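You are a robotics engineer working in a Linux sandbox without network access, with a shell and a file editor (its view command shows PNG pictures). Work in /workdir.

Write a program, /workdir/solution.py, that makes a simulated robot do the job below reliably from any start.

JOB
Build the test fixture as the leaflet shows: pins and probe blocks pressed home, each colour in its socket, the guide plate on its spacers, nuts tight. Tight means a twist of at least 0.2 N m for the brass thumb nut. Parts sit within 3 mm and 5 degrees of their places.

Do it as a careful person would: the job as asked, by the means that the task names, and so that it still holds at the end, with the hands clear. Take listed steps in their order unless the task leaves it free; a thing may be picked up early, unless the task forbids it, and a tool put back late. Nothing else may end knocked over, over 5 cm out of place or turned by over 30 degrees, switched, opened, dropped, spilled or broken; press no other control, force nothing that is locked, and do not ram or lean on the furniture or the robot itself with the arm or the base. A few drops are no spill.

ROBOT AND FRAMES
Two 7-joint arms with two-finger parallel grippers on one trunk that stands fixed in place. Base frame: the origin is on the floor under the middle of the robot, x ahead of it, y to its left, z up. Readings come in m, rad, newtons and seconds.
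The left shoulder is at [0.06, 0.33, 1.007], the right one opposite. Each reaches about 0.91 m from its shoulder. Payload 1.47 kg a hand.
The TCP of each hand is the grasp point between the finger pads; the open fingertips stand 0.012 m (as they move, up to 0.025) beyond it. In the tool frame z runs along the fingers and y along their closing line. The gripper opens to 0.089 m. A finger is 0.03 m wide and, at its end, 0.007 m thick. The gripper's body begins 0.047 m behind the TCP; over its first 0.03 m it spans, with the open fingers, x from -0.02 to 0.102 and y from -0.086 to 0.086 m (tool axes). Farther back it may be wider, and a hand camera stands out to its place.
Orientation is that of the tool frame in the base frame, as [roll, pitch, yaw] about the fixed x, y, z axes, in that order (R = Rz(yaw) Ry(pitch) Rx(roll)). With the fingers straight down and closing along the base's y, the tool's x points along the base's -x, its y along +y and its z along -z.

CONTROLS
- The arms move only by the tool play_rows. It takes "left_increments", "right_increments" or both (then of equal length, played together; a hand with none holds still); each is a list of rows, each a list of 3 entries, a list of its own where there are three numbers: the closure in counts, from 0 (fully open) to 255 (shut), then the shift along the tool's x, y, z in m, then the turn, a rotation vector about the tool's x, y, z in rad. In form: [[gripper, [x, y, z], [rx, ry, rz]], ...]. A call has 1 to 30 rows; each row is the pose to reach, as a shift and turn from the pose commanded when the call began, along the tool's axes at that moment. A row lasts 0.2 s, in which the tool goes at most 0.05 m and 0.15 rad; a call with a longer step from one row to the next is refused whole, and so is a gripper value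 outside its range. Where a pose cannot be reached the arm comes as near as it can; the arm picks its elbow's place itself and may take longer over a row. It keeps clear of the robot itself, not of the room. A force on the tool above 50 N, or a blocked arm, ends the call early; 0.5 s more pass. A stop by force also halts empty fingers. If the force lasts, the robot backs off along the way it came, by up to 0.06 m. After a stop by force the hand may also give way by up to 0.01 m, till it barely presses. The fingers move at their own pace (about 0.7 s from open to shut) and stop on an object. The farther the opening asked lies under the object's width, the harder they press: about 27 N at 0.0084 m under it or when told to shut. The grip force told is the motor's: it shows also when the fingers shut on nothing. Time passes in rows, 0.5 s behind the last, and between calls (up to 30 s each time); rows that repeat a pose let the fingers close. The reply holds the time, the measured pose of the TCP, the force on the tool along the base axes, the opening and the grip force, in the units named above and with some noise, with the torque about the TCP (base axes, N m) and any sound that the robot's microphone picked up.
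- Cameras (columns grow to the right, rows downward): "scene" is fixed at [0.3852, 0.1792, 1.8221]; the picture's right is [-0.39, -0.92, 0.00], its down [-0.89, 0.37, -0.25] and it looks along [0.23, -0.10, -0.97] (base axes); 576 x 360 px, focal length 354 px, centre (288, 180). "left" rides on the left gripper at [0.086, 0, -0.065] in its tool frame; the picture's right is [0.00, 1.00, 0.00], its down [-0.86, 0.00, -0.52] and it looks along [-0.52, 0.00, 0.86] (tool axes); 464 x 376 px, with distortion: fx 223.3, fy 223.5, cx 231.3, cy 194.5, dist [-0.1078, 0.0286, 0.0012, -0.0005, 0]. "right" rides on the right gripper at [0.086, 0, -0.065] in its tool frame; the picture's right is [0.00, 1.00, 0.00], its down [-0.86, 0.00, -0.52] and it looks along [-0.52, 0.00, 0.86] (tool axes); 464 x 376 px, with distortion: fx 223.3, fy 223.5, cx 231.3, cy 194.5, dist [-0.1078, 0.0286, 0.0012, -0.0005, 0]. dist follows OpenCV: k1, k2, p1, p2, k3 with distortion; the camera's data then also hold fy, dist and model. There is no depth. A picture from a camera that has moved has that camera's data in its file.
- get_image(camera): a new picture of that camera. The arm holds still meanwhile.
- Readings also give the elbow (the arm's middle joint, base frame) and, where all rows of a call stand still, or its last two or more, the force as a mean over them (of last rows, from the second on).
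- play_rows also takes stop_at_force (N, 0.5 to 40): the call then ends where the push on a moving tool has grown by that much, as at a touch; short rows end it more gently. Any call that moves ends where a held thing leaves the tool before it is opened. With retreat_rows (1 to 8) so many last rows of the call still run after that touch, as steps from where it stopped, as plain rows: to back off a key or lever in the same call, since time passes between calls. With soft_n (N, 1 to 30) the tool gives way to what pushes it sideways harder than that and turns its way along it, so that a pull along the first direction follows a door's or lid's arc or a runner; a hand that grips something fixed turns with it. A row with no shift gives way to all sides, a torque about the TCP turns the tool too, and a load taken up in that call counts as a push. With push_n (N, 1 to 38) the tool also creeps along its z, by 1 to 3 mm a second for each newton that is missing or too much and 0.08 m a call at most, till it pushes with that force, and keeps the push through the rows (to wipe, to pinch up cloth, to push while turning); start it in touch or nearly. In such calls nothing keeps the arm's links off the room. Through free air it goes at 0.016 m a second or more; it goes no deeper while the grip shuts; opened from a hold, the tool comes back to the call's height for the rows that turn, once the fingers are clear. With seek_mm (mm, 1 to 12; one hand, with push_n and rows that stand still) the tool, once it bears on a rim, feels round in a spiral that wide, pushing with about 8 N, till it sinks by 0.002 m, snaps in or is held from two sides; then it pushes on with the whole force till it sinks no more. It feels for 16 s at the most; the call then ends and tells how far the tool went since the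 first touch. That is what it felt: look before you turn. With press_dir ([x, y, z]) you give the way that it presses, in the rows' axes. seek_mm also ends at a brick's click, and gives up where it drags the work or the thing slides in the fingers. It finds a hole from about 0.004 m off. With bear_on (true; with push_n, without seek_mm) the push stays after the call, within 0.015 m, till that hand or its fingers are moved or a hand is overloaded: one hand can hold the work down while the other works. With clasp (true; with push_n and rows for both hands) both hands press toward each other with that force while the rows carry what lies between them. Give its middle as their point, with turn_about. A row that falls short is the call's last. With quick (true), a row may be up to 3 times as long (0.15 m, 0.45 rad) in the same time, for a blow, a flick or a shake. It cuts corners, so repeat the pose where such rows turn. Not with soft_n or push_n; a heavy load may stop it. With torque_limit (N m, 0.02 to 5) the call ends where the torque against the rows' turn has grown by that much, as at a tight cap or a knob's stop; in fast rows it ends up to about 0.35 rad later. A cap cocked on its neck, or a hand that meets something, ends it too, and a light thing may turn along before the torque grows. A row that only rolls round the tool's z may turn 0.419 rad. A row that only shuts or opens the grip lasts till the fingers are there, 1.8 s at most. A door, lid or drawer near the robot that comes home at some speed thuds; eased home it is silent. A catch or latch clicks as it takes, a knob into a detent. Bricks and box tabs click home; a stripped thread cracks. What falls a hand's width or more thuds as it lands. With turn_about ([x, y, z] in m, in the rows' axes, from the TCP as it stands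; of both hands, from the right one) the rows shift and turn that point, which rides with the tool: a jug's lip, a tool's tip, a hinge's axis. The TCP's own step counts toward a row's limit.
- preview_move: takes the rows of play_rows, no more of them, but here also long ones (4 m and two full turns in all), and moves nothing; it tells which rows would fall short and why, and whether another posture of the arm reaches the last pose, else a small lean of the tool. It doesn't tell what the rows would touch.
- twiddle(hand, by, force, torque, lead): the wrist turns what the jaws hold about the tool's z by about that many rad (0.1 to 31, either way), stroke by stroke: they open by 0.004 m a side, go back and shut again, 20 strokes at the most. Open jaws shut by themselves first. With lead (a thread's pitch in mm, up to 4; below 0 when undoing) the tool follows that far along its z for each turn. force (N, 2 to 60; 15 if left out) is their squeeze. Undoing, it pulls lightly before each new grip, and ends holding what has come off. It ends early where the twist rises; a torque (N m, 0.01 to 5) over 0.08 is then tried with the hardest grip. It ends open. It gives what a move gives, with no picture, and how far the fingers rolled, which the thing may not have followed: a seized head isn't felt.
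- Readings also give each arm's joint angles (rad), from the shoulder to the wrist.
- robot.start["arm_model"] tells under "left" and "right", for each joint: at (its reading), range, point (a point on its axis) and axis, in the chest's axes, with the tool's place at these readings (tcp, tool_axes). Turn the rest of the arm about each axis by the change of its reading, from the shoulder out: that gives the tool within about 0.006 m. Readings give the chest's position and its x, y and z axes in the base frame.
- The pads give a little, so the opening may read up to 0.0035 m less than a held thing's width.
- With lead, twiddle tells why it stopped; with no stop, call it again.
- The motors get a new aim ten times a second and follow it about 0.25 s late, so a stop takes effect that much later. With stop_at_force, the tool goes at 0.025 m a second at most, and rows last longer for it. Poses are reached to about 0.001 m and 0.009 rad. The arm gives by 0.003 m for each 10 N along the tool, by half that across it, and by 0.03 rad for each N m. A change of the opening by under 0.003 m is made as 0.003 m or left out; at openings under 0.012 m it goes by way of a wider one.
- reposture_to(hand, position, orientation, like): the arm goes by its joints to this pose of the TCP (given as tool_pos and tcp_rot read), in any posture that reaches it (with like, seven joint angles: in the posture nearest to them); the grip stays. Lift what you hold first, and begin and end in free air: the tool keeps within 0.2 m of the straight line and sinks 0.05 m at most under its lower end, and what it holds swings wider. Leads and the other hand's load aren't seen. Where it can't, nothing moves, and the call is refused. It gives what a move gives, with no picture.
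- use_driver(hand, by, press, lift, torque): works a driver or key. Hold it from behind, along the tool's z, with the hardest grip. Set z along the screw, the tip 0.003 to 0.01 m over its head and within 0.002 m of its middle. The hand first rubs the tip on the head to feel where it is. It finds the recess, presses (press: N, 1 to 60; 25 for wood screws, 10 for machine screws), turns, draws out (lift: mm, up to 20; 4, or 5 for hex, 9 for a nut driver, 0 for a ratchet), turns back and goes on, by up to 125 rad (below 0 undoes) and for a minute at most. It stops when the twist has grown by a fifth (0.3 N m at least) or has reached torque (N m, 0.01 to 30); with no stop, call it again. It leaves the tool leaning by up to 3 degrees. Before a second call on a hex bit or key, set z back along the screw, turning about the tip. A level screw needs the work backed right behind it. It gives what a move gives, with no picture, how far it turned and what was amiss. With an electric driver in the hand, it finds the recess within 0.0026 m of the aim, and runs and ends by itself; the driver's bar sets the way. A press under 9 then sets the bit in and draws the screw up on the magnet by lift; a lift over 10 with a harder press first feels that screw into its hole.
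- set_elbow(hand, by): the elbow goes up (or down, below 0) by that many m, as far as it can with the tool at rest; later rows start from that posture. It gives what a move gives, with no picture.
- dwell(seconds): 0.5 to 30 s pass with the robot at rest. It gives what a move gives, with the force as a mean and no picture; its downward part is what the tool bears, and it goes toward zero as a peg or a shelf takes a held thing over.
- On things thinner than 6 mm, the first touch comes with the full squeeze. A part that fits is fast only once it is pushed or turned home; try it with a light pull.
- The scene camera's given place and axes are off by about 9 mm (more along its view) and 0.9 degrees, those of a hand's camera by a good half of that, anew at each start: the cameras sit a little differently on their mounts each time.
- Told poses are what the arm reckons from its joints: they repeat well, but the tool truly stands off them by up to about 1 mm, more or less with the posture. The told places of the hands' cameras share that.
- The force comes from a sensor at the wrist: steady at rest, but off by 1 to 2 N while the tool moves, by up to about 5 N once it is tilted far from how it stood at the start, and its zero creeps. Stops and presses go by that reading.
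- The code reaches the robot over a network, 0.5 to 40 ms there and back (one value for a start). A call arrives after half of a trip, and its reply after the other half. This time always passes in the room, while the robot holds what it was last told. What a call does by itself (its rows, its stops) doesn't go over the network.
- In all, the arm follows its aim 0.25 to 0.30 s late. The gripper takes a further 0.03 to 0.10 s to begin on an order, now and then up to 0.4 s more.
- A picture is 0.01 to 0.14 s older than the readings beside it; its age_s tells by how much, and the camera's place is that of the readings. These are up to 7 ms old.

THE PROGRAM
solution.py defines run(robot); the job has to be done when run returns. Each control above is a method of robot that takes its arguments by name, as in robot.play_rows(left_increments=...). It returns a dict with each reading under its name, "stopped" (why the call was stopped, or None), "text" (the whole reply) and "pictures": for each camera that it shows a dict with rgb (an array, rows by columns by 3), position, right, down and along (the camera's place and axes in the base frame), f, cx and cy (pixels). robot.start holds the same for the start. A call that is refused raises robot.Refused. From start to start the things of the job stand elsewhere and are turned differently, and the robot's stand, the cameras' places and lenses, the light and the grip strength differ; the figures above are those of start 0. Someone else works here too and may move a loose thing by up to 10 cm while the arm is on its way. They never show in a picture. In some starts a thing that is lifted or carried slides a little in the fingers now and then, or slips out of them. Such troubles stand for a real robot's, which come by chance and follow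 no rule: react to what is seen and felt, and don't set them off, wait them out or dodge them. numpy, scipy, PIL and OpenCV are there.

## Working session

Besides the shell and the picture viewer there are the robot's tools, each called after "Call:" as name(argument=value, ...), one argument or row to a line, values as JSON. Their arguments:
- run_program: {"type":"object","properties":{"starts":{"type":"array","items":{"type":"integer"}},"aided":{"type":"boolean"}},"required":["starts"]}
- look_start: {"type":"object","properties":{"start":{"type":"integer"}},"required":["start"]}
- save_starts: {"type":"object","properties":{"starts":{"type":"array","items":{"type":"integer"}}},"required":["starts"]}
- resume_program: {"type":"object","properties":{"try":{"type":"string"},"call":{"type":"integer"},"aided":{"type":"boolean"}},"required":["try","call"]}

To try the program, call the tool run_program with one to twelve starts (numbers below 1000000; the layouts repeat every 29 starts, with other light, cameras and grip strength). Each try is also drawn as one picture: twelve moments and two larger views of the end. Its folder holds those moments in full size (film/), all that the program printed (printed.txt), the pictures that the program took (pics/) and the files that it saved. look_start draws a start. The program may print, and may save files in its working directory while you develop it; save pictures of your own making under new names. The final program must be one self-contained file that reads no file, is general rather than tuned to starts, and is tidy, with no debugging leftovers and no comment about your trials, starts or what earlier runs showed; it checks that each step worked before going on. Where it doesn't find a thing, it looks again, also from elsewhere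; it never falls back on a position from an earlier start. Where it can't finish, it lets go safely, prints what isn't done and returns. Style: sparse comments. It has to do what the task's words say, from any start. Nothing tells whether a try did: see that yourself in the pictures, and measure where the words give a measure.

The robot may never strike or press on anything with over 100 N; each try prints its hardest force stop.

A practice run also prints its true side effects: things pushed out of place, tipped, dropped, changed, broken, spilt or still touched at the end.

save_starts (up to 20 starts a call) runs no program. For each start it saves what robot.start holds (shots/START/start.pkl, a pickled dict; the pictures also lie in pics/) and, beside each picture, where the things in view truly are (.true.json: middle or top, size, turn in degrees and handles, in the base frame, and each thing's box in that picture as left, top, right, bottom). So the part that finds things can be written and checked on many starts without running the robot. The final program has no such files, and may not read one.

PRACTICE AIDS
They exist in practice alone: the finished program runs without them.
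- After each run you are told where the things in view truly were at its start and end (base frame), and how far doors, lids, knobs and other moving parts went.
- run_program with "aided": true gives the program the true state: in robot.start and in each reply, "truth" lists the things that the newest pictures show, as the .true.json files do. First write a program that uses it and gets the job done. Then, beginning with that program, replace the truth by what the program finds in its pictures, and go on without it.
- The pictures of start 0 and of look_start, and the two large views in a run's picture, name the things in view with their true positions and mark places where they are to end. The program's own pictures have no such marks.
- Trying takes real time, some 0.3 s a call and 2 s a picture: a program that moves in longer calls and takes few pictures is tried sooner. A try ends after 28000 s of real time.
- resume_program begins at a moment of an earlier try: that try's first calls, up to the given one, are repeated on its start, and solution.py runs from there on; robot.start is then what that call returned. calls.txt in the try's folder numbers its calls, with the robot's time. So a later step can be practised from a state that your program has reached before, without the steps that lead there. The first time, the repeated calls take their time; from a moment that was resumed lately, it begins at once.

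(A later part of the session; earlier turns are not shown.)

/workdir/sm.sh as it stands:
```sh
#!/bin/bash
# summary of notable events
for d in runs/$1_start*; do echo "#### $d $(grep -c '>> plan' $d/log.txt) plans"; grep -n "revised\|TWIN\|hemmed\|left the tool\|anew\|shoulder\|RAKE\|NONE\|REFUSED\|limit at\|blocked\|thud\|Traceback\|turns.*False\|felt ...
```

View /workdir/runs/042_start136/film.png

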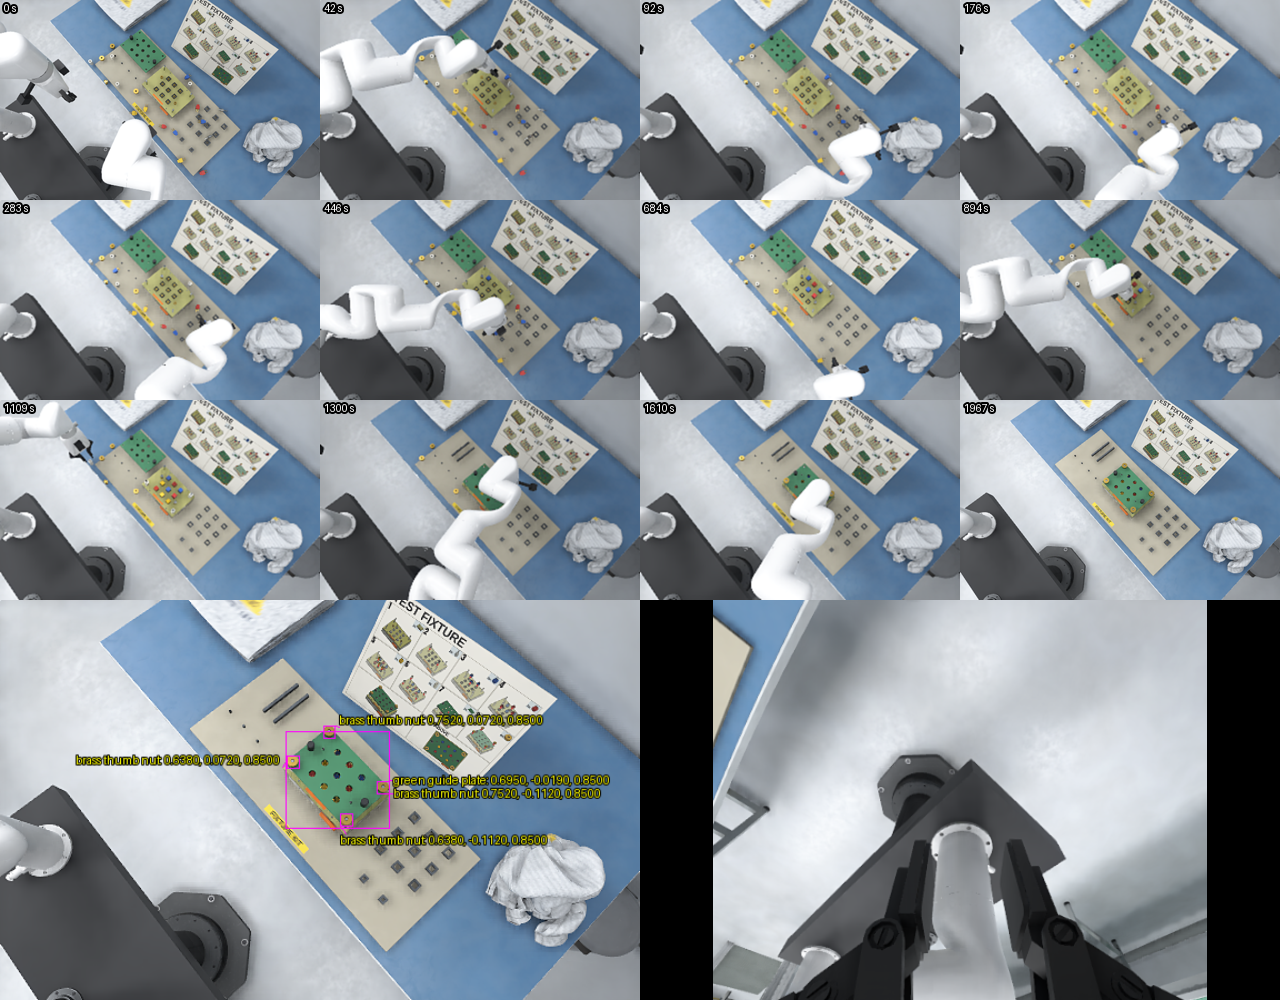

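Call:
run_program(
  starts=[126,130,132,135,138,140,142,144,128,139,141,143],
)

```text
start 126: the program ran to its end; ended at 2178 s after 1225 calls; force stops 0; side effects: none; picture: runs/043_start126/film.png
truly, at the start (base frame, m): green guide plate middle [0.65, 0.236, 0.784], turned -90.0 degrees; white spacer middle [0.509, 0.122, 0.774], turned 78.0 degrees; white spacer middle [0.42, 0.091, 0.774], turned 27.0 degrees; white spacer middle [0.425, 0.302, 0.774], turned -135.0 degrees; white spacer middle [0.462, -0.176, 0.774], turned -148.0 degrees; blue probe block middle [0.734, -0.273, 0.767], turned 172.0 degrees; red probe block middle [0.584, -0.401, 0.761], turned -25.0 degrees; blue probe block middle [0.634, -0.37, 0.767], turned 128.0 degrees; yellow probe block middle [0.405, -0.214, 0.761], turned -178.0 degrees; blue probe block middle [0.73, -0.135, 0.767], turned -3.0 degrees; red probe block middle [0.716, -0.335, 0.767], turned -74.0 degrees; red probe block middle [0.452, -0.33, 0.767], turned 175.0 degrees; yellow probe block middle [0.394, 0.0, 0.759], turned -164.0 degrees; yellow probe block middle [0.405, -0.1, 0.763], turned -154.0 degrees; tooling pin middle [0.465, -0.111, 0.765], turned 81.0 degrees; tooling pin middle [0.523, -0.166, 0.765], turned 74.0 degrees
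truly, at the end (base frame, m): green guide plate middle [0.596, -0.02, 0.85], turned -90.0 degrees; white spacer middle [0.539, 0.072, 0.82], turned 26.0 degrees; white spacer middle [0.652, 0.072, 0.82], turned -150.0 degrees; blue probe block middle [0.635, -0.062, 0.824], turned -90.0 degrees; red probe block middle [0.555, 0.022, 0.825], turned -90.0 degrees; blue probe block middle [0.595, -0.02, 0.824], turned -89.0 degrees; yellow probe block middle [0.555, -0.062, 0.824], turned 0.0 degrees; blue probe block middle [0.635, 0.022, 0.824], turned -1.0 degrees; red probe block middle [0.635, -0.02, 0.824], turned -89.0 degrees; red probe block middle [0.595, -0.062, 0.824], turned -89.0 degrees; yellow probe block middle [0.595, 0.022, 0.825], turned 0.0 degrees; yellow probe block middle [0.555, -0.019, 0.825], turned -90.0 degrees; tooling pin middle [0.615, 0.05, 0.828], turned 82.0 degrees; tooling pin middle [0.575, -0.09, 0.828], turned 77.0 degrees; brass thumb nut middle [0.538, -0.112, 0.85], turned 59.0 degrees; brass thumb nut middle [0.652, -0.112, 0.85], turned 65.0 degrees
The fixture is built.
t 2178 real 3298 cpu 533

start 130: the program ran to its end; ended at 1989 s after 1111 calls; force stops 0; side effects: none; picture: runs/043_start130/film.png
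truly, at the start (base frame, m): green guide plate middle [0.65, 0.136, 0.784], turned -90.0 degrees; white spacer middle [0.398, -0.021, 0.766], turned -131.0 degrees; white spacer middle [0.429, 0.149, 0.774], turned -17.0 degrees; white spacer middle [0.441, -0.03, 0.774], turned 112.0 degrees; white spacer middle [0.426, 0.087, 0.774], turned -128.0 degrees; blue probe block middle [0.71, -0.409, 0.767], turned -58.0 degrees; red probe block middle [0.522, -0.34, 0.767], turned -12.0 degrees; blue probe block middle [0.497, -0.275, 0.767], turned -104.0 degrees; yellow probe block middle [0.707, -0.304, 0.767], turned 97.0 degrees; blue probe block middle [0.463, -0.298, 0.767], turned -177.0 degrees; red probe block middle [0.393, -0.455, 0.759], turned -128.0 degrees; red probe block middle [0.716, -0.248, 0.767], turned 168.0 degrees; yellow probe block middle [0.471, -0.106, 0.767], turned -99.0 degrees; yellow probe block middle [0.538, -0.486, 0.767], turned -117.0 degrees; tooling pin middle [0.747, -0.379, 0.759], turned 18.0 degrees; tooling pin middle [0.402, -0.374, 0.757], turned -99.0 degrees
truly, at the end (base frame, m): green guide plate middle [0.595, -0.121, 0.85], turned -90.0 degrees; white spacer middle [0.538, -0.029, 0.82], turned -127.0 degrees; white spacer middle [0.538, -0.212, 0.82], turned -18.0 degrees; red probe block middle [0.555, -0.078, 0.825], turned 92.0 degrees; yellow probe block middle [0.555, -0.12, 0.824], turned -90.0 degrees; yellow probe block middle [0.555, -0.162, 0.824], turned 1.0 degrees; brass thumb nut middle [0.652, -0.028, 0.85], turned 45.0 degrees; brass thumb nut middle [0.538, -0.028, 0.85], turned 129.0 degrees; brass thumb nut middle [0.538, -0.212, 0.85], turned -172.0 degrees; brass thumb nut middle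 [0.652, -0.212, 0.85], turned 31.0 degrees
The fixture is built.
t 1988 real 3139 cpu 387

start 132: the program ran to its end; ended at 2380 s after 1282 calls; force stops 0; side effects: none; picture: runs/043_start132/film.png
truly, at the start (base frame, m): green guide plate middle [0.7, 0.186, 0.784], turned -90.0 degrees; white spacer middle [0.59, 0.189, 0.774], turned 89.0 degrees; white spacer middle [0.764, 0.023, 0.774], turned 171.0 degrees; white spacer middle [0.754, -0.03, 0.774], turned 100.0 degrees; white spacer middle [0.617, 0.325, 0.759], turned -4.0 degrees; blue probe block middle [0.763, -0.45, 0.761], turned -90.0 degrees; red probe block middle [0.544, -0.381, 0.767], turned -107.0 degrees; blue probe block middle [0.533, -0.112, 0.767], turned 125.0 degrees; yellow probe block middle [0.732, -0.456, 0.759], turned -81.0 degrees; blue probe block middle [0.595, -0.24, 0.767], turned 8.0 degrees; red probe block middle [0.531, -0.225, 0.767], turned 1.0 degrees; red probe block middle [0.731, -0.214, 0.767], turned 149.0 degrees; yellow probe block middle [0.765, -0.1, 0.767], turned -146.0 degrees; yellow probe block middle [0.479, -0.264, 0.767], turned 122.0 degrees; tooling pin middle [0.571, -0.315, 0.765], turned 91.0 degrees; tooling pin middle [0.478, -0.416, 0.765], turned 32.0 degrees
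truly, at the end (base frame, m): green guide plate middle [0.645, -0.071, 0.85], turned -90.0 degrees; white spacer middle [0.587, 0.021, 0.82], turned 141.0 degrees; white spacer middle [0.701, 0.023, 0.82], turned -133.0 degrees; blue probe block middle [0.645, -0.07, 0.825], turned -91.0 degrees; blue probe block middle [0.685, -0.028, 0.825], turned -1.0 degrees; yellow probe block middle [0.605, -0.07, 0.825], turned 179.0 degrees; red probe block middle [0.645, -0.112, 0.825], turned 90.0 degrees; yellow probe block middle [0.605, -0.112, 0.825], turned -1.0 degrees; yellow probe block middle [0.644, -0.028, 0.825], turned -91.0 degrees; tooling pin middle [0.625, -0.14, 0.828], turned -134.0 degrees; tooling pin middle [0.665, 0.0, 0.828], turned 99.0 degrees; brass thumb nut middle [0.702, 0.022, 0.85], turned -149.0 degrees; brass thumb nut middle [0.588, -0.162, 0.85], turned -126.0 degrees; brass thumb nut middle [0.588, 0.022, 0.85], turned 10.0 degrees; brass thumb nut middle [0.702, -0.162, 0.85], turned -66.0 degrees
The fixture is built.
t 2380 real 3672 cpu 464

start 135: the program ran to its end; ended at 1664 s after 937 calls; force stops 0; side effects: none; picture: runs/043_start135/film.png
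truly, at the start (base frame, m): green guide plate middle [0.6, 0.236, 0.784], turned -90.0 degrees; white spacer middle [0.488, 0.373, 0.759], turned 3.0 degrees; white spacer middle [0.398, 0.14, 0.774], turned -6.0 degrees; white spacer middle [0.345, 0.093, 0.759], turned -89.0 degrees; white spacer middle [0.371, -0.16, 0.774], turned -10.0 degrees; blue probe block middle [0.553, -0.302, 0.767], turned -85.0 degrees; red probe block middle [0.459, -0.316, 0.767], turned -172.0 degrees; blue probe block middle [0.621, -0.349, 0.767], turned 129.0 degrees; yellow probe block middle [0.407, -0.391, 0.767], turned -98.0 degrees; blue probe block middle [0.522, -0.41, 0.76], turned -64.0 degrees; red probe block middle [0.661, -0.009, 0.767], turned -18.0 degrees; red probe block middle [0.39, -0.205, 0.767], turned 109.0 degrees; yellow probe block middle [0.452, -0.159, 0.767], turned -13.0 degrees; yellow probe block middle [0.406, -0.094, 0.767], turned -64.0 degrees; tooling pin middle [0.585, -0.248, 0.765], turned 84.0 degrees; tooling pin middle [0.526, -0.158, 0.765], turned 73.0 degrees
truly, at the end (base frame, m): green guide plate middle [0.545, -0.021, 0.85], turned -90.0 degrees; white spacer middle [0.602, 0.072, 0.82], turned -134.0 degrees; white spacer middle [0.487, 0.073, 0.82], turned -5.0 degrees; white spacer middle [0.488, -0.112, 0.82], turned 180.0 degrees; blue probe block middle [0.584, 0.022, 0.825], turned -90.0 degrees; red probe block middle [0.505, 0.022, 0.824], turned -90.0 degrees; blue probe block middle [0.585, -0.062, 0.824], turned -92.0 degrees; yellow probe block middle [0.505, -0.062, 0.824], turned 0.0 degrees; blue probe block middle [0.545, -0.02, 0.824], turned -91.0 degrees; red probe block middle [0.545, -0.062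, 0.825], turned -90.0 degrees; yellow probe block middle [0.504, -0.02, 0.825], turned -92.0 degrees; yellow probe block middle [0.545, 0.022, 0.824], turned 0.0 degrees; tooling pin middle [0.525, -0.09, 0.828], turned -81.0 degrees; tooling pin middle [0.564, 0.05, 0.828], turned 84.0 degrees; brass thumb nut middle [0.601, 0.072, 0.85], turned 141.0 degrees; brass thumb nut middle [0.488, -0.112, 0.85], turned 82.0 degrees
The fixture is built.
t 1664 real 2900 cpu 295

start 138: the program ran to its end; ended at 4626 s after 2498 calls; force stops 0; side effects: none; picture: runs/043_start138/film.png
truly, at the start (base frame, m): green guide plate middle [0.65, 0.136, 0.784], turned -90.0 degrees; white spacer middle [0.432, -0.086, 0.774], turned -107.0 degrees; white spacer middle [0.473, 0.102, 0.774], turned -113.0 degrees; white spacer middle [0.451, -0.128, 0.774], turned 79.0 degrees; white spacer middle [0.425, 0.097, 0.774], turned -139.0 degrees; blue probe block middle [0.441, -0.188, 0.767], turned -68.0 degrees; red probe block middle [0.711, -0.192, 0.767], turned -28.0 degrees; blue probe block middle [0.462, -0.261, 0.767], turned -123.0 degrees; yellow probe block middle [0.707, -0.357, 0.767], turned 112.0 degrees; blue probe block middle [0.726, -0.423, 0.767], turned 21.0 degrees; red probe block middle [0.748, -0.376, 0.762], turned 11.0 degrees; red probe block middle [0.529, -0.275, 0.767], turned 67.0 degrees; yellow probe block middle [0.66, -0.363, 0.767], turned 90.0 degrees; yellow probe block middle [0.526, -0.411, 0.767], turned 149.0 degrees; tooling pin middle [0.43, -0.322, 0.765], turned -14.0 degrees; tooling pin middle [0.537, -0.374, 0.765], turned -28.0 degrees
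truly, at the end (base frame, m): green guide plate middle [0.604, -0.139, 0.85], turned -93.0 degrees; white spacer middle [0.657, -0.233, 0.82], turned 72.0 degrees; blue probe block middle [0.645, -0.099, 0.824], turned -3.0 degrees; yellow probe block middle [0.605, -0.097, 0.825], turned -93.0 degrees; red probe block middle [0.643, -0.141, 0.825], turned -94.0 degrees; yellow probe block middle [0.562, -0.179, 0.824], turned -4.0 degrees; brass thumb nut middle [0.396, -0.021, 0.762], turned -99.0 degrees; brass thumb nut middle [0.468, 0.266, 0.758], turned -83.0 degrees; brass thumb nut middle [0.656, -0.234, 0.857], turned -122.0 degrees; brass thumb nut middle [0.455, -0.097, 0.766], turned 179.0 degrees
Stopped: a nut could not be fitted. Not done: nut, nut, nut, nut.
t 4626 real 7115 cpu 1402

start 140: the program ran to its end; ended at 1869 s after 1052 calls; force stops 0; side effects: none; picture: runs/043_start140/film.png
truly, at the start (base frame, m): green guide plate middle [0.7, 0.136, 0.784], turned -90.0 degrees; white spacer middle [0.51, -0.068, 0.774], turned 75.0 degrees; white spacer middle [0.47, 0.239, 0.774], turned -159.0 degrees; white spacer middle [0.762, -0.038, 0.774], turned -180.0 degrees; white spacer middle [0.532, 0.27, 0.766], turned -84.0 degrees; blue probe block middle [0.492, -0.196, 0.767], turned 63.0 degrees; red probe block middle [0.522, -0.032, 0.767], turned -61.0 degrees; blue probe block middle [0.783, -0.094, 0.767], turned -104.0 degrees; yellow probe block middle [0.641, -0.416, 0.767], turned 103.0 degrees; blue probe block middle [0.802, -0.375, 0.759], turned -119.0 degrees; red probe block middle [0.623, -0.464, 0.767], turned 116.0 degrees; red probe block middle [0.74, -0.335, 0.767], turned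 -166.0 degrees; yellow probe block middle [0.6, -0.512, 0.759], turned 82.0 degrees; yellow probe block middle [0.531, -0.47, 0.767], turned 117.0 degrees; tooling pin middle [0.569, -0.317, 0.765], turned 102.0 degrees; tooling pin middle [0.743, -0.201, 0.765], turned 66.0 degrees
truly, at the end (base frame, m): green guide plate middle [0.645, -0.119, 0.85], turned -90.0 degrees; white spacer middle [0.702, -0.027, 0.82], turned -157.0 degrees; white spacer middle [0.588, -0.028, 0.82], turned -134.0 degrees; brass thumb nut middle [0.588, -0.212, 0.85], turned 102.0 degrees; brass thumb nut middle [0.588, -0.028, 0.85], turned -151.0 degrees; brass thumb nut middle [0.702, -0.212, 0.85], turned 128.0 degrees; brass thumb nut middle [0.702, -0.028, 0.85], turned 139.0 degrees
The fixture is built.
t 1869 real 3004 cpu 308

start 142: the program ran to its end; ended at 1930 s after 1143 calls; force stops 0; side effects: none; picture: runs/043_start142/film.png
truly, at the start (base frame, m): green guide plate middle [0.7, 0.236, 0.784], turned -90.0 degrees; white spacer middle [0.587, 0.372, 0.766], turned -173.0 degrees; white spacer middle [0.564, 0.33, 0.774], turned 10.0 degrees; white spacer middle [0.446, 0.079, 0.766], turned 158.0 degrees; white spacer middle [0.447, 0.216, 0.766], turned -5.0 degrees; blue probe block middle [0.785, 0.097, 0.767], turned -6.0 degrees; red probe block middle [0.5, -0.078, 0.767], turned 169.0 degrees; blue probe block middle [0.735, -0.399, 0.761], turned -81.0 degrees; yellow probe block middle [0.579, -0.41, 0.759], turned -98.0 degrees; blue probe block middle [0.477, -0.335, 0.767], turned -123.0 degrees; red probe block middle [0.759, -0.03, 0.767], turned -38.0 degrees; red probe block middle [0.755, -0.131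, 0.767], turned -26.0 degrees; yellow probe block middle [0.455, -0.125, 0.764], turned -157.0 degrees; yellow probe block middle [0.507, -0.143, 0.767], turned 66.0 degrees; tooling pin middle [0.447, -0.194, 0.757], turned 167.0 degrees; tooling pin middle [0.698, -0.252, 0.765], turned 169.0 degrees
truly, at the end (base frame, m): green guide plate middle [0.645, -0.019, 0.85], turned -90.0 degrees; white spacer middle [0.703, 0.072, 0.82], turned -172.0 degrees; white spacer middle [0.588, -0.111, 0.82], turned 10.0 degrees; white spacer middle [0.588, 0.073, 0.82], turned 21.0 degrees; blue probe block middle [0.685, 0.022, 0.825], turned -92.0 degrees; red probe block middle [0.605, 0.023, 0.824], turned -90.0 degrees; blue probe block middle [0.645, -0.019, 0.825], turned -88.0 degrees; yellow probe block middle [0.604, -0.062, 0.825], turned -89.0 degrees; blue probe block middle [0.685, -0.062, 0.824], turned 179.0 degrees; red probe block middle [0.685, -0.02, 0.825], turned -90.0 degrees; red probe block middle [0.644, -0.062, 0.825], turned -90.0 degrees; yellow probe block middle [0.605, -0.019, 0.825], turned -90.0 degrees; yellow probe block middle [0.645, 0.022, 0.825], turned -91.0 degrees; tooling pin middle [0.665, 0.051, 0.828], turned 97.0 degrees; tooling pin middle [0.625, -0.09, 0.828], turned -28.0 degrees; brass thumb nut middle [0.588, -0.111, 0.85], turned -120.0 degrees
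The fixture is built.
t 1930 real 2961 cpu 325

start 144: the program ran to its end; ended at 1884 s after 1055 calls; force stops 0; side effects: none; picture: runs/043_start144/film.png
truly, at the start (base frame, m): green guide plate middle [0.7, 0.086, 0.784], turned -90.0 degrees; white spacer middle [0.444, 0.021, 0.766], turned 177.0 degrees; white spacer middle [0.522, 0.079, 0.774], turned -2.0 degrees; white spacer middle [0.525, -0.205, 0.774], turned 99.0 degrees; white spacer middle [0.5, 0.012, 0.774], turned 86.0 degrees; blue probe block middle [0.72, -0.325, 0.767], turned -144.0 degrees; red probe block middle [0.55, -0.5, 0.767], turned 43.0 degrees; blue probe block middle [0.767, -0.269, 0.767], turned 23.0 degrees; yellow probe block middle [0.509, -0.159, 0.767], turned 82.0 degrees; blue probe block middle [0.505, -0.425, 0.767], turned -47.0 degrees; red probe block middle [0.493, -0.516, 0.767], turned 95.0 degrees; red probe block middle [0.546, -0.429, 0.767], turned 16.0 degrees; yellow probe block middle [0.47, -0.321, 0.767], turned -159.0 degrees; yellow probe block middle [0.454, -0.37, 0.761], turned -120.0 degrees; tooling pin middle [0.775, -0.518, 0.765], turned -95.0 degrees; tooling pin middle [0.675, -0.392, 0.765], turned 115.0 degrees
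truly, at the end (base frame, m): green guide plate middle [0.646, -0.17, 0.85], turned -90.0 degrees; blue probe block middle [0.685, -0.212, 0.825], turned -90.0 degrees; red probe block middle [0.645, -0.212, 0.825], turned -88.0 degrees; brass thumb nut middle [0.588, -0.262, 0.85], turned -41.0 degrees; brass thumb nut middle [0.702, -0.262, 0.85], turned 84.0 degrees; brass thumb nut middle [0.588, -0.078, 0.85], turned -72.0 degrees; brass thumb nut middle [0.702, -0.078, 0.85], turned -162.0 degrees
The fixture is built.
t 1884 real 3006 cpu 352

start 128: the program ran to its end; ended at 2350 s after 1262 calls; force stops 0; side effects: none; picture: runs/043_start128/film.png
truly, at the start (base frame, m): green guide plate middle [0.7, 0.186, 0.784], turned -90.0 degrees; white spacer middle [0.555, 0.321, 0.766], turned -2.0 degrees; white spacer middle [0.466, 0.317, 0.766], turned 109.0 degrees; white spacer middle [0.508, 0.163, 0.774], turned -166.0 degrees; white spacer middle [0.474, 0.245, 0.774], turned -111.0 degrees; blue probe block middle [0.463, -0.255, 0.767], turned 165.0 degrees; red probe block middle [0.592, -0.362, 0.767], turned -161.0 degrees; blue probe block middle [0.572, -0.255, 0.767], turned -72.0 degrees; yellow probe block middle [0.623, -0.207, 0.767], turned 36.0 degrees; blue probe block middle [0.672, -0.226, 0.767], turned 158.0 degrees; red probe block middle [0.78, -0.166, 0.767], turned -120.0 degrees; red probe block middle [0.72, -0.425, 0.767], turned -13.0 degrees; yellow probe block middle [0.803, -0.404, 0.759], turned 70.0 degrees; yellow probe block middle [0.6, -0.45, 0.763], turned -58.0 degrees; tooling pin middle [0.631, -0.288, 0.765], turned 141.0 degrees; tooling pin middle [0.508, -0.298, 0.765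], turned 7.0 degrees
truly, at the end (base frame, m): green guide plate middle [0.645, -0.071, 0.85], turned -91.0 degrees; white spacer middle [0.589, 0.021, 0.82], turned 12.0 degrees; white spacer middle [0.702, -0.163, 0.82], turned -166.0 degrees; white spacer middle [0.703, 0.022, 0.82], turned -109.0 degrees; blue probe block middle [0.645, -0.07, 0.824], turned -91.0 degrees; yellow probe block middle [0.605, -0.07, 0.824], turned -90.0 degrees; blue probe block middle [0.685, -0.029, 0.825], turned -1.0 degrees; yellow probe block middle [0.645, -0.028, 0.825], turned -90.0 degrees; yellow probe block middle [0.605, -0.112, 0.825], turned 0.0 degrees; tooling pin middle [0.665, 0.0, 0.828], turned -103.0 degrees; brass thumb nut middle [0.703, 0.022, 0.85], turned -176.0 degrees; brass thumb nut middle [0.589, 0.022, 0.85], turned -19.0 degrees; brass thumb nut middle [0.702, -0.162, 0.85], turned -57.0 degrees; brass thumb nut middle [0.588, -0.162, 0.85], turned -143.0 degrees
The fixture is built.
t 2350 real 3636 cpu 432

start 139: the program ran to its end; ended at 1962 s after 1085 calls; force stops 0; side effects: none; picture: runs/043_start139/film.png
truly, at the start (base frame, m): green guide plate middle [0.7, 0.236, 0.784], turned -90.0 degrees; white spacer middle [0.652, 0.371, 0.766], turned -33.0 degrees; white spacer middle [0.465, 0.366, 0.766], turned -20.0 degrees; white spacer middle [0.478, 0.267, 0.774], turned 180.0 degrees; white spacer middle [0.475, 0.145, 0.774], turned 20.0 degrees; blue probe block middle [0.706, -0.322, 0.767], turned -133.0 degrees; red probe block middle [0.448, -0.025, 0.759], turned -157.0 degrees; blue probe block middle [0.541, -0.171, 0.767], turned -131.0 degrees; yellow probe block middle [0.487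, -0.173, 0.767], turned -166.0 degrees; blue probe block middle [0.799, -0.326, 0.762], turned 0.0 degrees; red probe block middle [0.473, -0.266, 0.767], turned -105.0 degrees; red probe block middle [0.755, -0.118, 0.767], turned 129.0 degrees; yellow probe block middle [0.513, -0.054, 0.767], turned -8.0 degrees; yellow probe block middle [0.54, -0.401, 0.761], turned -154.0 degrees; tooling pin middle [0.77, -0.03, 0.765], turned 136.0 degrees; tooling pin middle [0.782, -0.365, 0.765], turned 112.0 degrees
truly, at the end (base frame, m): green guide plate middle [0.644, -0.019, 0.85], turned -90.0 degrees; white spacer middle [0.588, -0.112, 0.82], turned -29.0 degrees; white spacer middle [0.703, 0.072, 0.82], turned -14.0 degrees; white spacer middle [0.588, 0.072, 0.82], turned 17.0 degrees; blue probe block middle [0.645, -0.02, 0.825], turned -89.0 degrees; red probe block middle [0.645, -0.062, 0.825], turned -1.0 degrees; blue probe block middle [0.685, -0.062, 0.824], turned -1.0 degrees; yellow probe block middle [0.605, -0.02, 0.824], turned -91.0 degrees; blue probe block middle [0.685, 0.022, 0.825], turned -90.0 degrees; red probe block middle [0.605, 0.022, 0.824], turned -91.0 degrees; red probe block middle [0.685, -0.02, 0.824], turned -91.0 degrees; yellow probe block middle [0.645, 0.022, 0.824], turned -90.0 degrees; yellow probe block middle [0.605, -0.062, 0.825], turned -1.0 degrees; tooling pin middle [0.665, 0.05, 0.828], turned 98.0 degrees; tooling pin middle [0.625, -0.09, 0.828], turned -84.0 degrees; brass thumb nut middle [0.702, 0.072, 0.85], turned 142.0 degrees
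The fixture is built.
t 1962 real 3134 cpu 324

start 141: the program ran to its end; ended at 1936 s after 1123 calls; force stops 0; side effects: none; picture: runs/043_start141/film.png
truly, at the start (base frame, m): green guide plate middle [0.75, 0.136, 0.784], turned -90.0 degrees; white spacer middle [0.589, 0.157, 0.774], turned 59.0 degrees; white spacer middle [0.629, 0.27, 0.766], turned 66.0 degrees; white spacer middle [0.501, -0.231, 0.766], turned -153.0 degrees; white spacer middle [0.527, 0.272, 0.759], turned 0.0 degrees; blue probe block middle [0.703, -0.497, 0.762], turned -99.0 degrees; red probe block middle [0.84, -0.401, 0.766], turned 6.0 degrees; blue probe block middle [0.581, -0.48, 0.767], turned 118.0 degrees; yellow probe block middle [0.754, -0.467, 0.767], turned 142.0 degrees; blue probe block middle [0.571, -0.331, 0.767], turned -124.0 degrees; red probe block middle [0.828, -0.272, 0.767], turned 27.0 degrees; red probe block middle [0.601, -0.294, 0.767], turned -85.0 degrees; yellow probe block middle [0.509, -0.432, 0.765], turned -180.0 degrees; yellow probe block middle [0.66, -0.5, 0.761], turned -130.0 degrees; tooling pin middle [0.651, -0.374, 0.768], turned 170.0 degrees; tooling pin middle [0.554, -0.439, 0.765], turned 15.0 degrees
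truly, at the end (base frame, m): green guide plate middle [0.695, -0.119, 0.85], turned -90.0 degrees; white spacer middle [0.752, -0.028, 0.82], turned -106.0 degrees; blue probe block middle [0.695, -0.12, 0.824], turned -91.0 degrees; red probe block middle [0.655, -0.077, 0.825], turned 89.0 degrees; blue probe block middle [0.735, -0.078, 0.825], turned -90.0 degrees; yellow probe block middle [0.655, -0.162, 0.824], turned -1.0 degrees; blue probe block middle [0.734, -0.162, 0.825], turned -90.0 degrees; yellow probe block middle [0.695, -0.078, 0.825], turned -90.0 degrees; tooling pin middle [0.715, -0.05, 0.828], turned 97.0 degrees; tooling pin middle [0.675, -0.19, 0.828], turned -100.0 degrees; brass thumb nut middle [0.638, -0.212, 0.85], turned -135.0 degrees; brass thumb nut middle [0.638, -0.028, 0.85], turned 164.0 degrees; brass thumb nut middle [0.752, -0.212, 0.85], turned -91.0 degrees; brass thumb nut middle [0.752, -0.028, 0.85], turned 38.0 degrees
The fixture is built.
t 1936 real 3013 cpu 301

start 143: the program ran to its end; ended at 1838 s after 1037 calls; force stops 0; side effects: none; picture: runs/043_start143/film.png
truly, at the start (base frame, m): green guide plate middle [0.75, 0.136, 0.784], turned -90.0 degrees; white spacer middle [0.578, -0.021, 0.774], turned 27.0 degrees; white spacer middle [0.58, 0.067, 0.774], turned 106.0 degrees; white spacer middle [0.526, -0.172, 0.774], turned 76.0 degrees; white spacer middle [0.523, 0.097, 0.774], turned -170.0 degrees; blue probe block middle [0.494, -0.391, 0.759], turned 166.0 degrees; red probe block middle [0.82, -0.124, 0.767], turned 20.0 degrees; blue probe block middle [0.77, -0.477, 0.767], turned -101.0 degrees; yellow probe block middle [0.506, -0.336, 0.761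], turned -157.0 degrees; blue probe block middle [0.719, -0.495, 0.765], turned -90.0 degrees; red probe block middle [0.539, -0.494, 0.766], turned -90.0 degrees; red probe block middle [0.857, -0.437, 0.759], turned 126.0 degrees; yellow probe block middle [0.579, -0.087, 0.767], turned -104.0 degrees; yellow probe block middle [0.558, -0.352, 0.767], turned 67.0 degrees; tooling pin middle [0.678, -0.473, 0.765], turned 43.0 degrees; tooling pin middle [0.631, -0.289, 0.765], turned -8.0 degrees
truly, at the end (base frame, m): green guide plate middle [0.696, -0.12, 0.85], turned -90.0 degrees; white spacer middle [0.639, -0.211, 0.82], turned 105.0 degrees; white spacer middle [0.753, -0.212, 0.82], turned 75.0 degrees; blue probe block middle [0.735, -0.162, 0.824], turned -92.0 degrees; yellow probe block middle [0.655, -0.12, 0.825], turned -91.0 degrees; red probe block middle [0.655, -0.078, 0.825], turned -91.0 degrees; tooling pin middle [0.675, -0.19, 0.828], turned -99.0 degrees; brass thumb nut middle [0.638, -0.212, 0.85], turned 109.0 degrees; brass thumb nut middle [0.752, -0.028, 0.85], turned 165.0 degrees; brass thumb nut middle [0.638, -0.028, 0.85], turned -10.0 degrees; brass thumb nut middle [0.752, -0.212, 0.85], turned -87.0 degrees
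The fixture is built.
t 1838 real 3004 cpu 320
```

```bash
cd /workdir; W=130 ./sm.sh 043 | awk '/^####/{c=0} {c++; if(c<22)print}' | cut -c1-130
```

```text
#### runs/043_start126 35 plans
218:  #141 t=251 r play 2  op=0.0 F=[0.5, -0.1, -0.4] stopped in row 2 (right hand): the held thing left the tool; the commanded p
266:   felt 5.8 [-0.1 -0.1]
889:  #589 t=924 r play 2  op=0.0092 F=[0.5, -0.1, -0.9] stopped in row 2 (right hand): the held thing left the tool; the commande
1120:  #744 t=1177 l play 10  op=0.0176 F=[-0.8, 0.7, 0.5] stopped in row 9 (left hand): the held thing left the tool; the command
6.09 6.03 6.06 6.05 0.08 0.16 0.08 0.08 
#### runs/043_start128 36 plans
214:  #155 t=257 l play 29  op=0.0 F=[-0.1, -0.3, -0.7] stopped in row 9 (left hand): the held thing left the tool; the commanded 
295:   felt 6.2 [-0.5  0.6]
321:>> plan pin [ -10. -212.  -40.] rRAKE18.3[a101 x-11 d-6t]
371:   felt 5.8 [-0.2  0.3]
6.05 6.05 6.07 6.14 1.43 0.08 0.64 0.16 
#### runs/043_start130 33 plans
210:>> plan pin [-191. -247.  -47.] lRAKE18.8[a-120 x25 d0t]
296:   felt 6.1 [0.2 1. ]
518:  REFUSED reposture_to it found no way there; nothing moved
1233:  #831 t=1292 l play 2  op=0.017 F=[-0.3, 1.4, 0.3] stopped in row 2 (left hand): the held thing left the tool; the commanded
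1345:   hemmed [ 2.  -3.   0.1]
6.05 6.09 6.04 6.05 0.4 0.08 0.08 0.56 
#### runs/043_start132 36 plans
159:   fixture anew [-0.  -0.   0.1] [ 0.18 -0.04 -0.15] 0.72 2861
239:   felt 7.1 [ 0.4 -0.6]
551:   felt 7.1 [-0.2  0.4]
671:  REFUSED reposture_to it found no way there; nothing moved
1366:   fixture anew [ 0.4 -0.2  0.8] [-0.17 -0.43  0.05] 0.58 1935
6.05 6.05 6.08 6.41 0.16 0.72 0.08 0.32 
#### runs/043_start135 31 plans
173:   felt 6.1 [ 0.2 -0.3]
1122:   hemmed [ 3.4 -1.9  0.5]
1187:   hemmed [ 1.9 -1.3  0.7]
6.11 6.08 6.04 6.13 0.32 0.08 0.08 0.08 
#### runs/043_start138 62 plans
180:   felt 6.3 [ 0.  -0.1]
206:>> plan pin [ -56. -247.  -38.] rRAKE15.5[a90 x-26 d-5t]
298:   felt 8.8 [-0.4  0.9]
302:   revised 3.9 [ 0.574  -0.1881  0.8217]
339:   felt 8.2 [0.6 0. ]
1305:   revised 4.7 [ 0.5944 -0.1196  0.8357]
1343:   revised 4.5 [ 0.5944 -0.1196  0.8357]
1355:   revised 9.1 [ 0.5944 -0.1196  0.8357]
1368:   revised 13.6 [ 0.5944 -0.1196  0.8357]
1380:   revised 18.1 [ 0.5944 -0.1196  0.8357]
1393:   revised 22.6 [ 0.5944 -0.1196  0.8357]
1405:   revised 27.1 [ 0.5944 -0.1196  0.8357]
1417:   revised 31.6 [ 0.5944 -0.1196  0.8357]
1423:  #949 t=1415 l play 2  op=0.0179 F=[-1.9, 0.6, 2.2] stopped in row 2 (left hand): the arm was blocked; the commanded pose is
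1452:   revised 4.6 [ 0.5944 -0.1196  0.8357]
1464:   revised 9.2 [ 0.5944 -0.1196  0.8357]
1501:   revised 50.0 [ 0.5944 -0.1196  0.8357]
1515:   revised 50.0 [ 0.5944 -0.1196  0.8357]
1529:   revised 50.0 [ 0.5944 -0.1196  0.8357]
1543:   revised 50.0 [ 0.5944 -0.1196  0.8357]
#### runs/043_start139 34 plans
236:   felt 7.2 [ 0.6 -1. ]
310:   felt 6.3 [0.3 0.7]
340:   fixture anew [ 0.2  0.1 -0.2] [ 0.02 -0.29  0.03] 0.7 2497
6.1 6.1 6.06 6.1 0.8 0.08 0.48 0.08 
#### runs/043_start140 35 plans
137:  #97 t=171 r play 3  op=0.0 F=[-0.1, 0.2, -0.5] stopped in row 3 (right hand): the held thing left the tool; the commanded po
178:  #122 t=218 l play 22  op=0.0 F=[0.4, 0.7, 0.2] stopped in row 15 (left hand): the held thing left the tool; the commanded po
271:   felt 6.8 [-0.1 -0.3]
310:  #209 t=334 r play 17  op=0.0 F=[-0.1, -0.3, 0.0] stopped in row 6 (right hand): the held thing left the tool; the commanded 
377:   felt 7.7 [-0.3  0.6]
1221:   hemmed [ 1.3 -0.2  0.5]
6.05 6.08 6.1 6.11 0.08 0.08 0.08 0.08 
#### runs/043_start141 38 plans
231:   felt 6.1 [-0.3  0.3]
331:   felt 7.0 [0.1 0.3]
356:   fixture anew [-0.  -0.1 -0.4] [ 0.22 -0.18  0.02] 0.64 2588
889:  #599 t=857 r play 29  op=0.0084 F=[0.4, -0.8, -1.0] stopped in row 17 (right hand): the held thing left the tool; the comman
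1441:   TWIN 0.82
1443:   revised 6.7 [0.5547 0.0449 0.7706]
6.19 6.12 6.03 6.08 0.08 0.08 0.08 0.08 
#### runs/043_start142 39 plans
205:   felt 6.2 [-0.6  0.1]
233:>> plan pin [  51. -238.  -39.] rRAKE20.1[a90 x20 d-5t]
452:  #312 t=466 r play 11  op=0.0079 F=[0.1, -1.1, 0.5] stopped in row 10 (right hand): the held thing left the tool; the command
678:  #474 t=690 r play 19  op=0.0092 F=[-2.0, -0.7, 0.8] stopped in row 14 (right hand): the held thing left the tool; the comman
6.04 6.06 6.06 6.06 0.08 0.08 0.08 0.08 
#### runs/043_start143 33 plans
187:   felt 6.0 [-0.1  1.1]
282:   felt 6.2 [-0.2 -0.6]
1180:   hemmed [ 3.9 -0.3  0.3]
6.2 6.09 6.07 5.83 0.08 0.08 0.08 0.08 
#### runs/043_start144 36 plans
246:   felt 6.1 [-0.7  0.3]
365:  #255 t=385 r play 19  op=0.0092 F=[0.1, 0.0, -0.2] stopped in row 10 (right hand): the held thing left the tool; the command
915:>> plan yellow block [-137.   15.  -37.] rRAKE18.8[a-78 x-11 d-8t]
1373:   hemmed [ 6.  -2.2  0.3]
6.05 6.11 6.06 6.06 0.08 0.24 0.08 0.08 
```

```bash
cd /workdir && grep -n "^== \|>> \|anew\|left the tool" runs/043_start138/log.txt | cut -c1-120 | head -120
```

```text
121:== 0 call 80 t=118 real=661
134:>> plan pin [-165. -195.  -39.] rR5.3[a90 x-24 d3]
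156:>> plan pin [-139.  125.  -39.] lG2.7[a86 x-25 d2]
193:== 1 call 129 t=209 real=745
206:>> plan pin [ -56. -247.  -38.] rRAKE15.5[a90 x-26 d-5t]
225:>> plan pin [ -64. -243.  -38.] rR5.4[a80 x4 d3]
249:>> plan pin [-140.  125.  -39.] rG1.7[a90 x-24 d3]
352:== 2 call 226 t=322 real=909
366:>> plan blue block [-153.  -73.  -37.] rS5.5[a70 x-0 d1]
390:>> plan blue block [ 18. -92.  16.] rG0.4[a0 x-0 d5]
415:== 3 call 267 t=385 real=992
425:>> plan blue block [-136. -144.  -36.] rS4.2[a80 x-4 d4]
448:>> plan blue block [ 17. -89.  16.] rG0.5[a0 x-0 d5]
473:== 4 call 306 t=439 real=1058
484:>> plan blue block [ 133. -301.  -37.] rS4.6[a80 x-4 d4]
510:>> plan blue block [ 18. -91.  16.] rG0.3[a0 x-0 d5]
535:== 5 call 348 t=506 real=1136
546:>> plan red block [ 151. -254.  -41.] rR8.4[a120 x-8 d4]
569:>> plan red block [-140.  126.  -37.] rS4.4[a80 x-4 d4]
592:>> plan red block [ 18. -91.  16.] rG0.3[a0 x-0 d5]
617:== 6 call 404 t=587 real=1230
629:>> plan red block [ -65. -151.  -36.] rS4.6[a80 x-4 d4]
653:>> plan red block [ 18. -89.  16.] rG0.3[a0 x-4 d5]
678:== 7 call 446 t=647 real=1291
688:>> plan red block [119. -73. -37.] rR8.0[a100 x-4 d4]
720:>> plan red block [-140.  126.  -37.] rS4.4[a80 x-4 d4]
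743:>> plan red block [ 18. -91.  16.] rG0.5[a0 x-0 d5]
771:== 8 call 514 t=728 real=1387
783:>> plan yellow block [ 111. -233.  -37.] rS7.5[a80 x-4 d-5]
807:>> plan yellow block [ 17. -89.  16.] rG0.3[a0 x4 d5]
832:== 9 call 554 t=788 real=1479
843:>> plan yellow block [ -73. -289.  -37.] rS4.3[a80 x-4 d4]
867:>> plan yellow block [ 19. -89.  16.] rG0.3[a0 x-0 d5]
892:== 10 call 594 t=848 real=1562
903:>> plan yellow block [  64. -239.  -36.] rS7.3[a80 x0 d-3]
927:>> plan yellow block [ 18. -90.  16.] rG0.4[a0 x-0 d5]
952:== 11 call 634 t=909 real=1635
969:>> plan spacer [-144.   -8.  -30.] rG0.1[a-5 x4 d4]
993:== 12 call 657 t=959 real=1777
1007:>> plan spacer [-163.   34.  -29.] rG0.2[a-5 x-4 d4]
1031:== 13 call 679 t=1006 real=1885
1044:>> plan spacer [-121.  222.  -29.] rG0.1[a0 x-0 d4]
1072:== 14 call 705 t=1049 real=1959
1084:>> plan spacer [-169.  217.  -30.] rG0.1[a0 x-0 d4]
1108:== 15 call 727 t=1089 real=2038
1118:>> plan plate [ 56. 256. -34.] lG0.8[a0 x4 d-8]
1169:>> plan plate [ 3.  5. 32.] lG0.2[a0 x4 d-8]
1208:>> plan plate [ 2.  4. 32.] lG0.1[a0 x4 d-8]
1233:>> plan plate [ 4.  4. 32.] lG0.1[a0 x4 d-8]
1259:>> plan plate [ 2.  3. 32.] lG0.1[a0 x4 d-8]
1284:>> plan plate [ 3.  4. 32.] lG0.1[a0 x4 d-8]
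1321:>> plan plate [ 4.  5. 32.] lG0.1[a0 x4 d-8]
1431:>> plan plate [ 5.  3. 52.] lG0.9[a0 x-0 d-8]
1480:>> plan plate [ 4.  5. 32.] lG0.6[a0 x-0 d-10]
1610:>> plan plate [-17.   5.  50.] rG0.9[a0 x-4 d-8]
1736:>> plan plate [-35.   5.  51.] rG0.8[a0 x8 d-8]
1861:>> plan plate [-53.   8.  52.] rG0.3[a0 x-0 d-10]
1899:== 16 call 1268 t=2047 real=3370
1914:>> plan nut [-196.  -15.  -42.] rG2.1[a90 x-6 d4]
1940:>> plan nut [ 61. -88.  53.] rG0.0[a0 x-0 d7]
1974:  #1323 t=2128 r play 1 p=[0.6482, -0.1963, 0.8893] op=0.0151 F=[0.9, -1.1, 1.2] q=[0.6, 0.6, -0.4, 1.5, 0.2, 1.1, 
2034:>> plan nut [ 60. -99.  54.] rG0.0[a0 x-0 d7]
2087:  #1398 t=2244 r play 2 p=[0.6659, -0.2244, 0.8998] op=0.0179 F=[0.8, 0.0, -0.1] q=[0.1, 0.6, 0.1, 1.4, -0.0, 1.1, 
2223:>> plan nut [  66. -102.   55.] rR0.2[a10 x-0 d3]
2234:  #1468 t=2401 r play 2 p=[0.6667, -0.2191, 0.9192] op=0.0151 F=[0.4, 0.7, 0.5] q=[0.3, 0.5, -0.1, 1.5, -0.1, 1.1, 
2278:>> plan nut [  64. -103.   54.] rR0.2[a-10 x0 d3]
2290:  #1494 t=2484 r play 2 p=[0.6636, -0.2218, 0.9113] op=0.0177 F=[0.4, 0.3, 0.1] q=[0.1, 0.5, 0.2, 1.6, -0.3, 1.1, -
2331:>> plan nut [  63. -105.   54.] rR0.6[a30 x-9 d3]
2340:  #1517 t=2569 r play 2 p=[0.6593, -0.221, 0.9058] op=0.0164 F=[-0.6, 1.2, 0.7] q=[0.7, 0.7, -0.4, 1.4, -0.3, 1.3, 
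2410:   fixture anew [ 10.5 -16.3  20.5] [-0.02 -1.71 -1.13] 0.26 514
2440:>> plan nut [  61. -106.   56.] rG0.1[a30 x-1 d5]
2450:  #1574 t=2708 r play 2 p=[0.6556, -0.2162, 0.9025] op=0.0148 F=[-0.7, 1.3, 0.7] q=[0.6, 0.6, -0.3, 1.5, -0.4, 1.1,
2484:   fixture anew [  7.7 -13.6  22. ] [-0.25 -0.49 -1.7 ] 0.57 671
2501:>> plan nut [  59. -107.   55.] rG0.0[a0 x-0 d10]
2541:  #1636 t=2836 r play 2 p=[0.66, -0.2258, 0.9017] op=0.0161 F=[0.4, 0.0, 0.3] q=[-0.2, 0.5, 0.4, 1.6, -0.2, 1.0, -1
2667:>> plan nut [  63. -104.   55.] rG0.0[a-5 x0 d5]
2676:  #1699 t=2977 r play 2 p=[0.6561, -0.2202, 0.9024] op=0.0179 F=[0.4, 0.4, 0.4] q=[-0.1, 0.5, 0.3, 1.6, -0.3, 1.0, 
2826:>> plan nut [  59. -106.   54.] rG0.0[a0 x-0 d5]
2838:  #1776 t=3148 r play 2 p=[0.6607, -0.2269, 0.9145] op=0.0161 F=[0.3, 0.1, 0.2] q=[-0.0, 0.5, 0.2, 1.5, -0.1, 1.1, 
2881:>> plan nut [  61. -109.   54.] rG0.0[a5 x-0 d7]
2891:  #1806 t=3216 r play 1 p=[0.6563, -0.2281, 0.8994] op=0.0161 F=[0.4, -0.3, -0.1] q=[-0.1, 0.5, 0.3, 1.5, -0.1, 1.1
2934:   fixture anew [  3.7 -15.9  21.5] [-0.44  1.82 -2.42] 0.5 653
2952:>> plan nut [  59. -109.   55.] rG0.5[a20 x7 d5]
2962:  #1845 t=3310 r play 2 p=[0.661, -0.2419, 0.8997] op=0.0169 F=[0.7, -0.3, -0.6] q=[-0.2, 0.7, 0.3, 1.3, 0.2, 1.4, 
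3009:>> plan nut [  59. -111.   55.] rG0.0[a0 x-0 d10]
3020:  #1880 t=3384 r play 2 p=[0.6603, -0.2324, 0.9044] op=0.0151 F=[0.4, 0.0, 0.3] q=[-0.1, 0.6, 0.4, 1.5, -0.2, 1.1, 
3117:>> plan nut [  59. -110.   54.] rR0.2[a10 x-0 d3]
3128:  #1937 t=3521 r play 2 p=[0.6596, -0.2369, 0.9119] op=0.0151 F=[0.1, 0.1, 0.3] q=[0.2, 0.5, -0.1, 1.6, 0.1, 1.1, 1
3204:   fixture anew [  4.7 -20.4  21.4] [-0.59  1.5  -2.13] 0.36 602
3252:   fixture anew [  2.5 -21.1  20. ] [ 0.35  2.2  -2.55] 0.44 831
3256:>> plan nut [-109.  343.  -38.] rG0.0[a-5 x0 d5]
3339:   fixture anew [ 2.7 -1.2 22.3] [ 0.37  0.41 -2.53] 0.66 462
3375:>> plan nut [-145.   46.  -38.] rG0.2[a-15 x5 d3]
3385:  #2102 t=3865 r play 11 p=[0.6311, -0.2191, 0.9013] op=0.0164 F=[-0.2, 0.2, 0.6] q=[0.1, 0.4, 0.2, 1.7, -0.4, 1.0,
3428:>> plan nut [ 58. -93.  54.] rR0.3[a5 x-0 d5]
3437:  #2135 t=3956 r play 2 p=[0.6616, -0.2333, 0.9027] op=0.0164 F=[0.1, 0.2, -0.3] q=[-0.1, 0.7, 0.4, 1.3, -0.1, 1.4,
3456:>> plan nut [ 57. -94.  54.] rR0.2[a-10 x0 d3]
3465:  #2155 t=3991 r play 2 p=[0.6578, -0.2298, 0.9023] op=0.0151 F=[-0.4, 0.6, -0.2] q=[0.0, 0.6, 0.2, 1.4, -0.3, 1.3,
3498:>> plan nut [-38. -22.  47.] rG0.0[a0 x-0 d5]
3580:   fixture anew [ 2.   0.6 22.7] [ 0.61  0.27 -2.94] 0.51 512
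3614:>> plan nut [-145.   46.  -38.] rG0.1[a10 x-0 d3]
3696:   fixture anew [ 2.4  0.3 18.7] [ 0.96  3.52 -2.69] 0.5 476
3767:>> plan nut [-143.   45.  -38.] rG0.1[a5 x-0 d5]
3851:   fixture anew [ 3.2  0.4 19.5] [ 0.38  2.63 -2.78] 0.54 439
```

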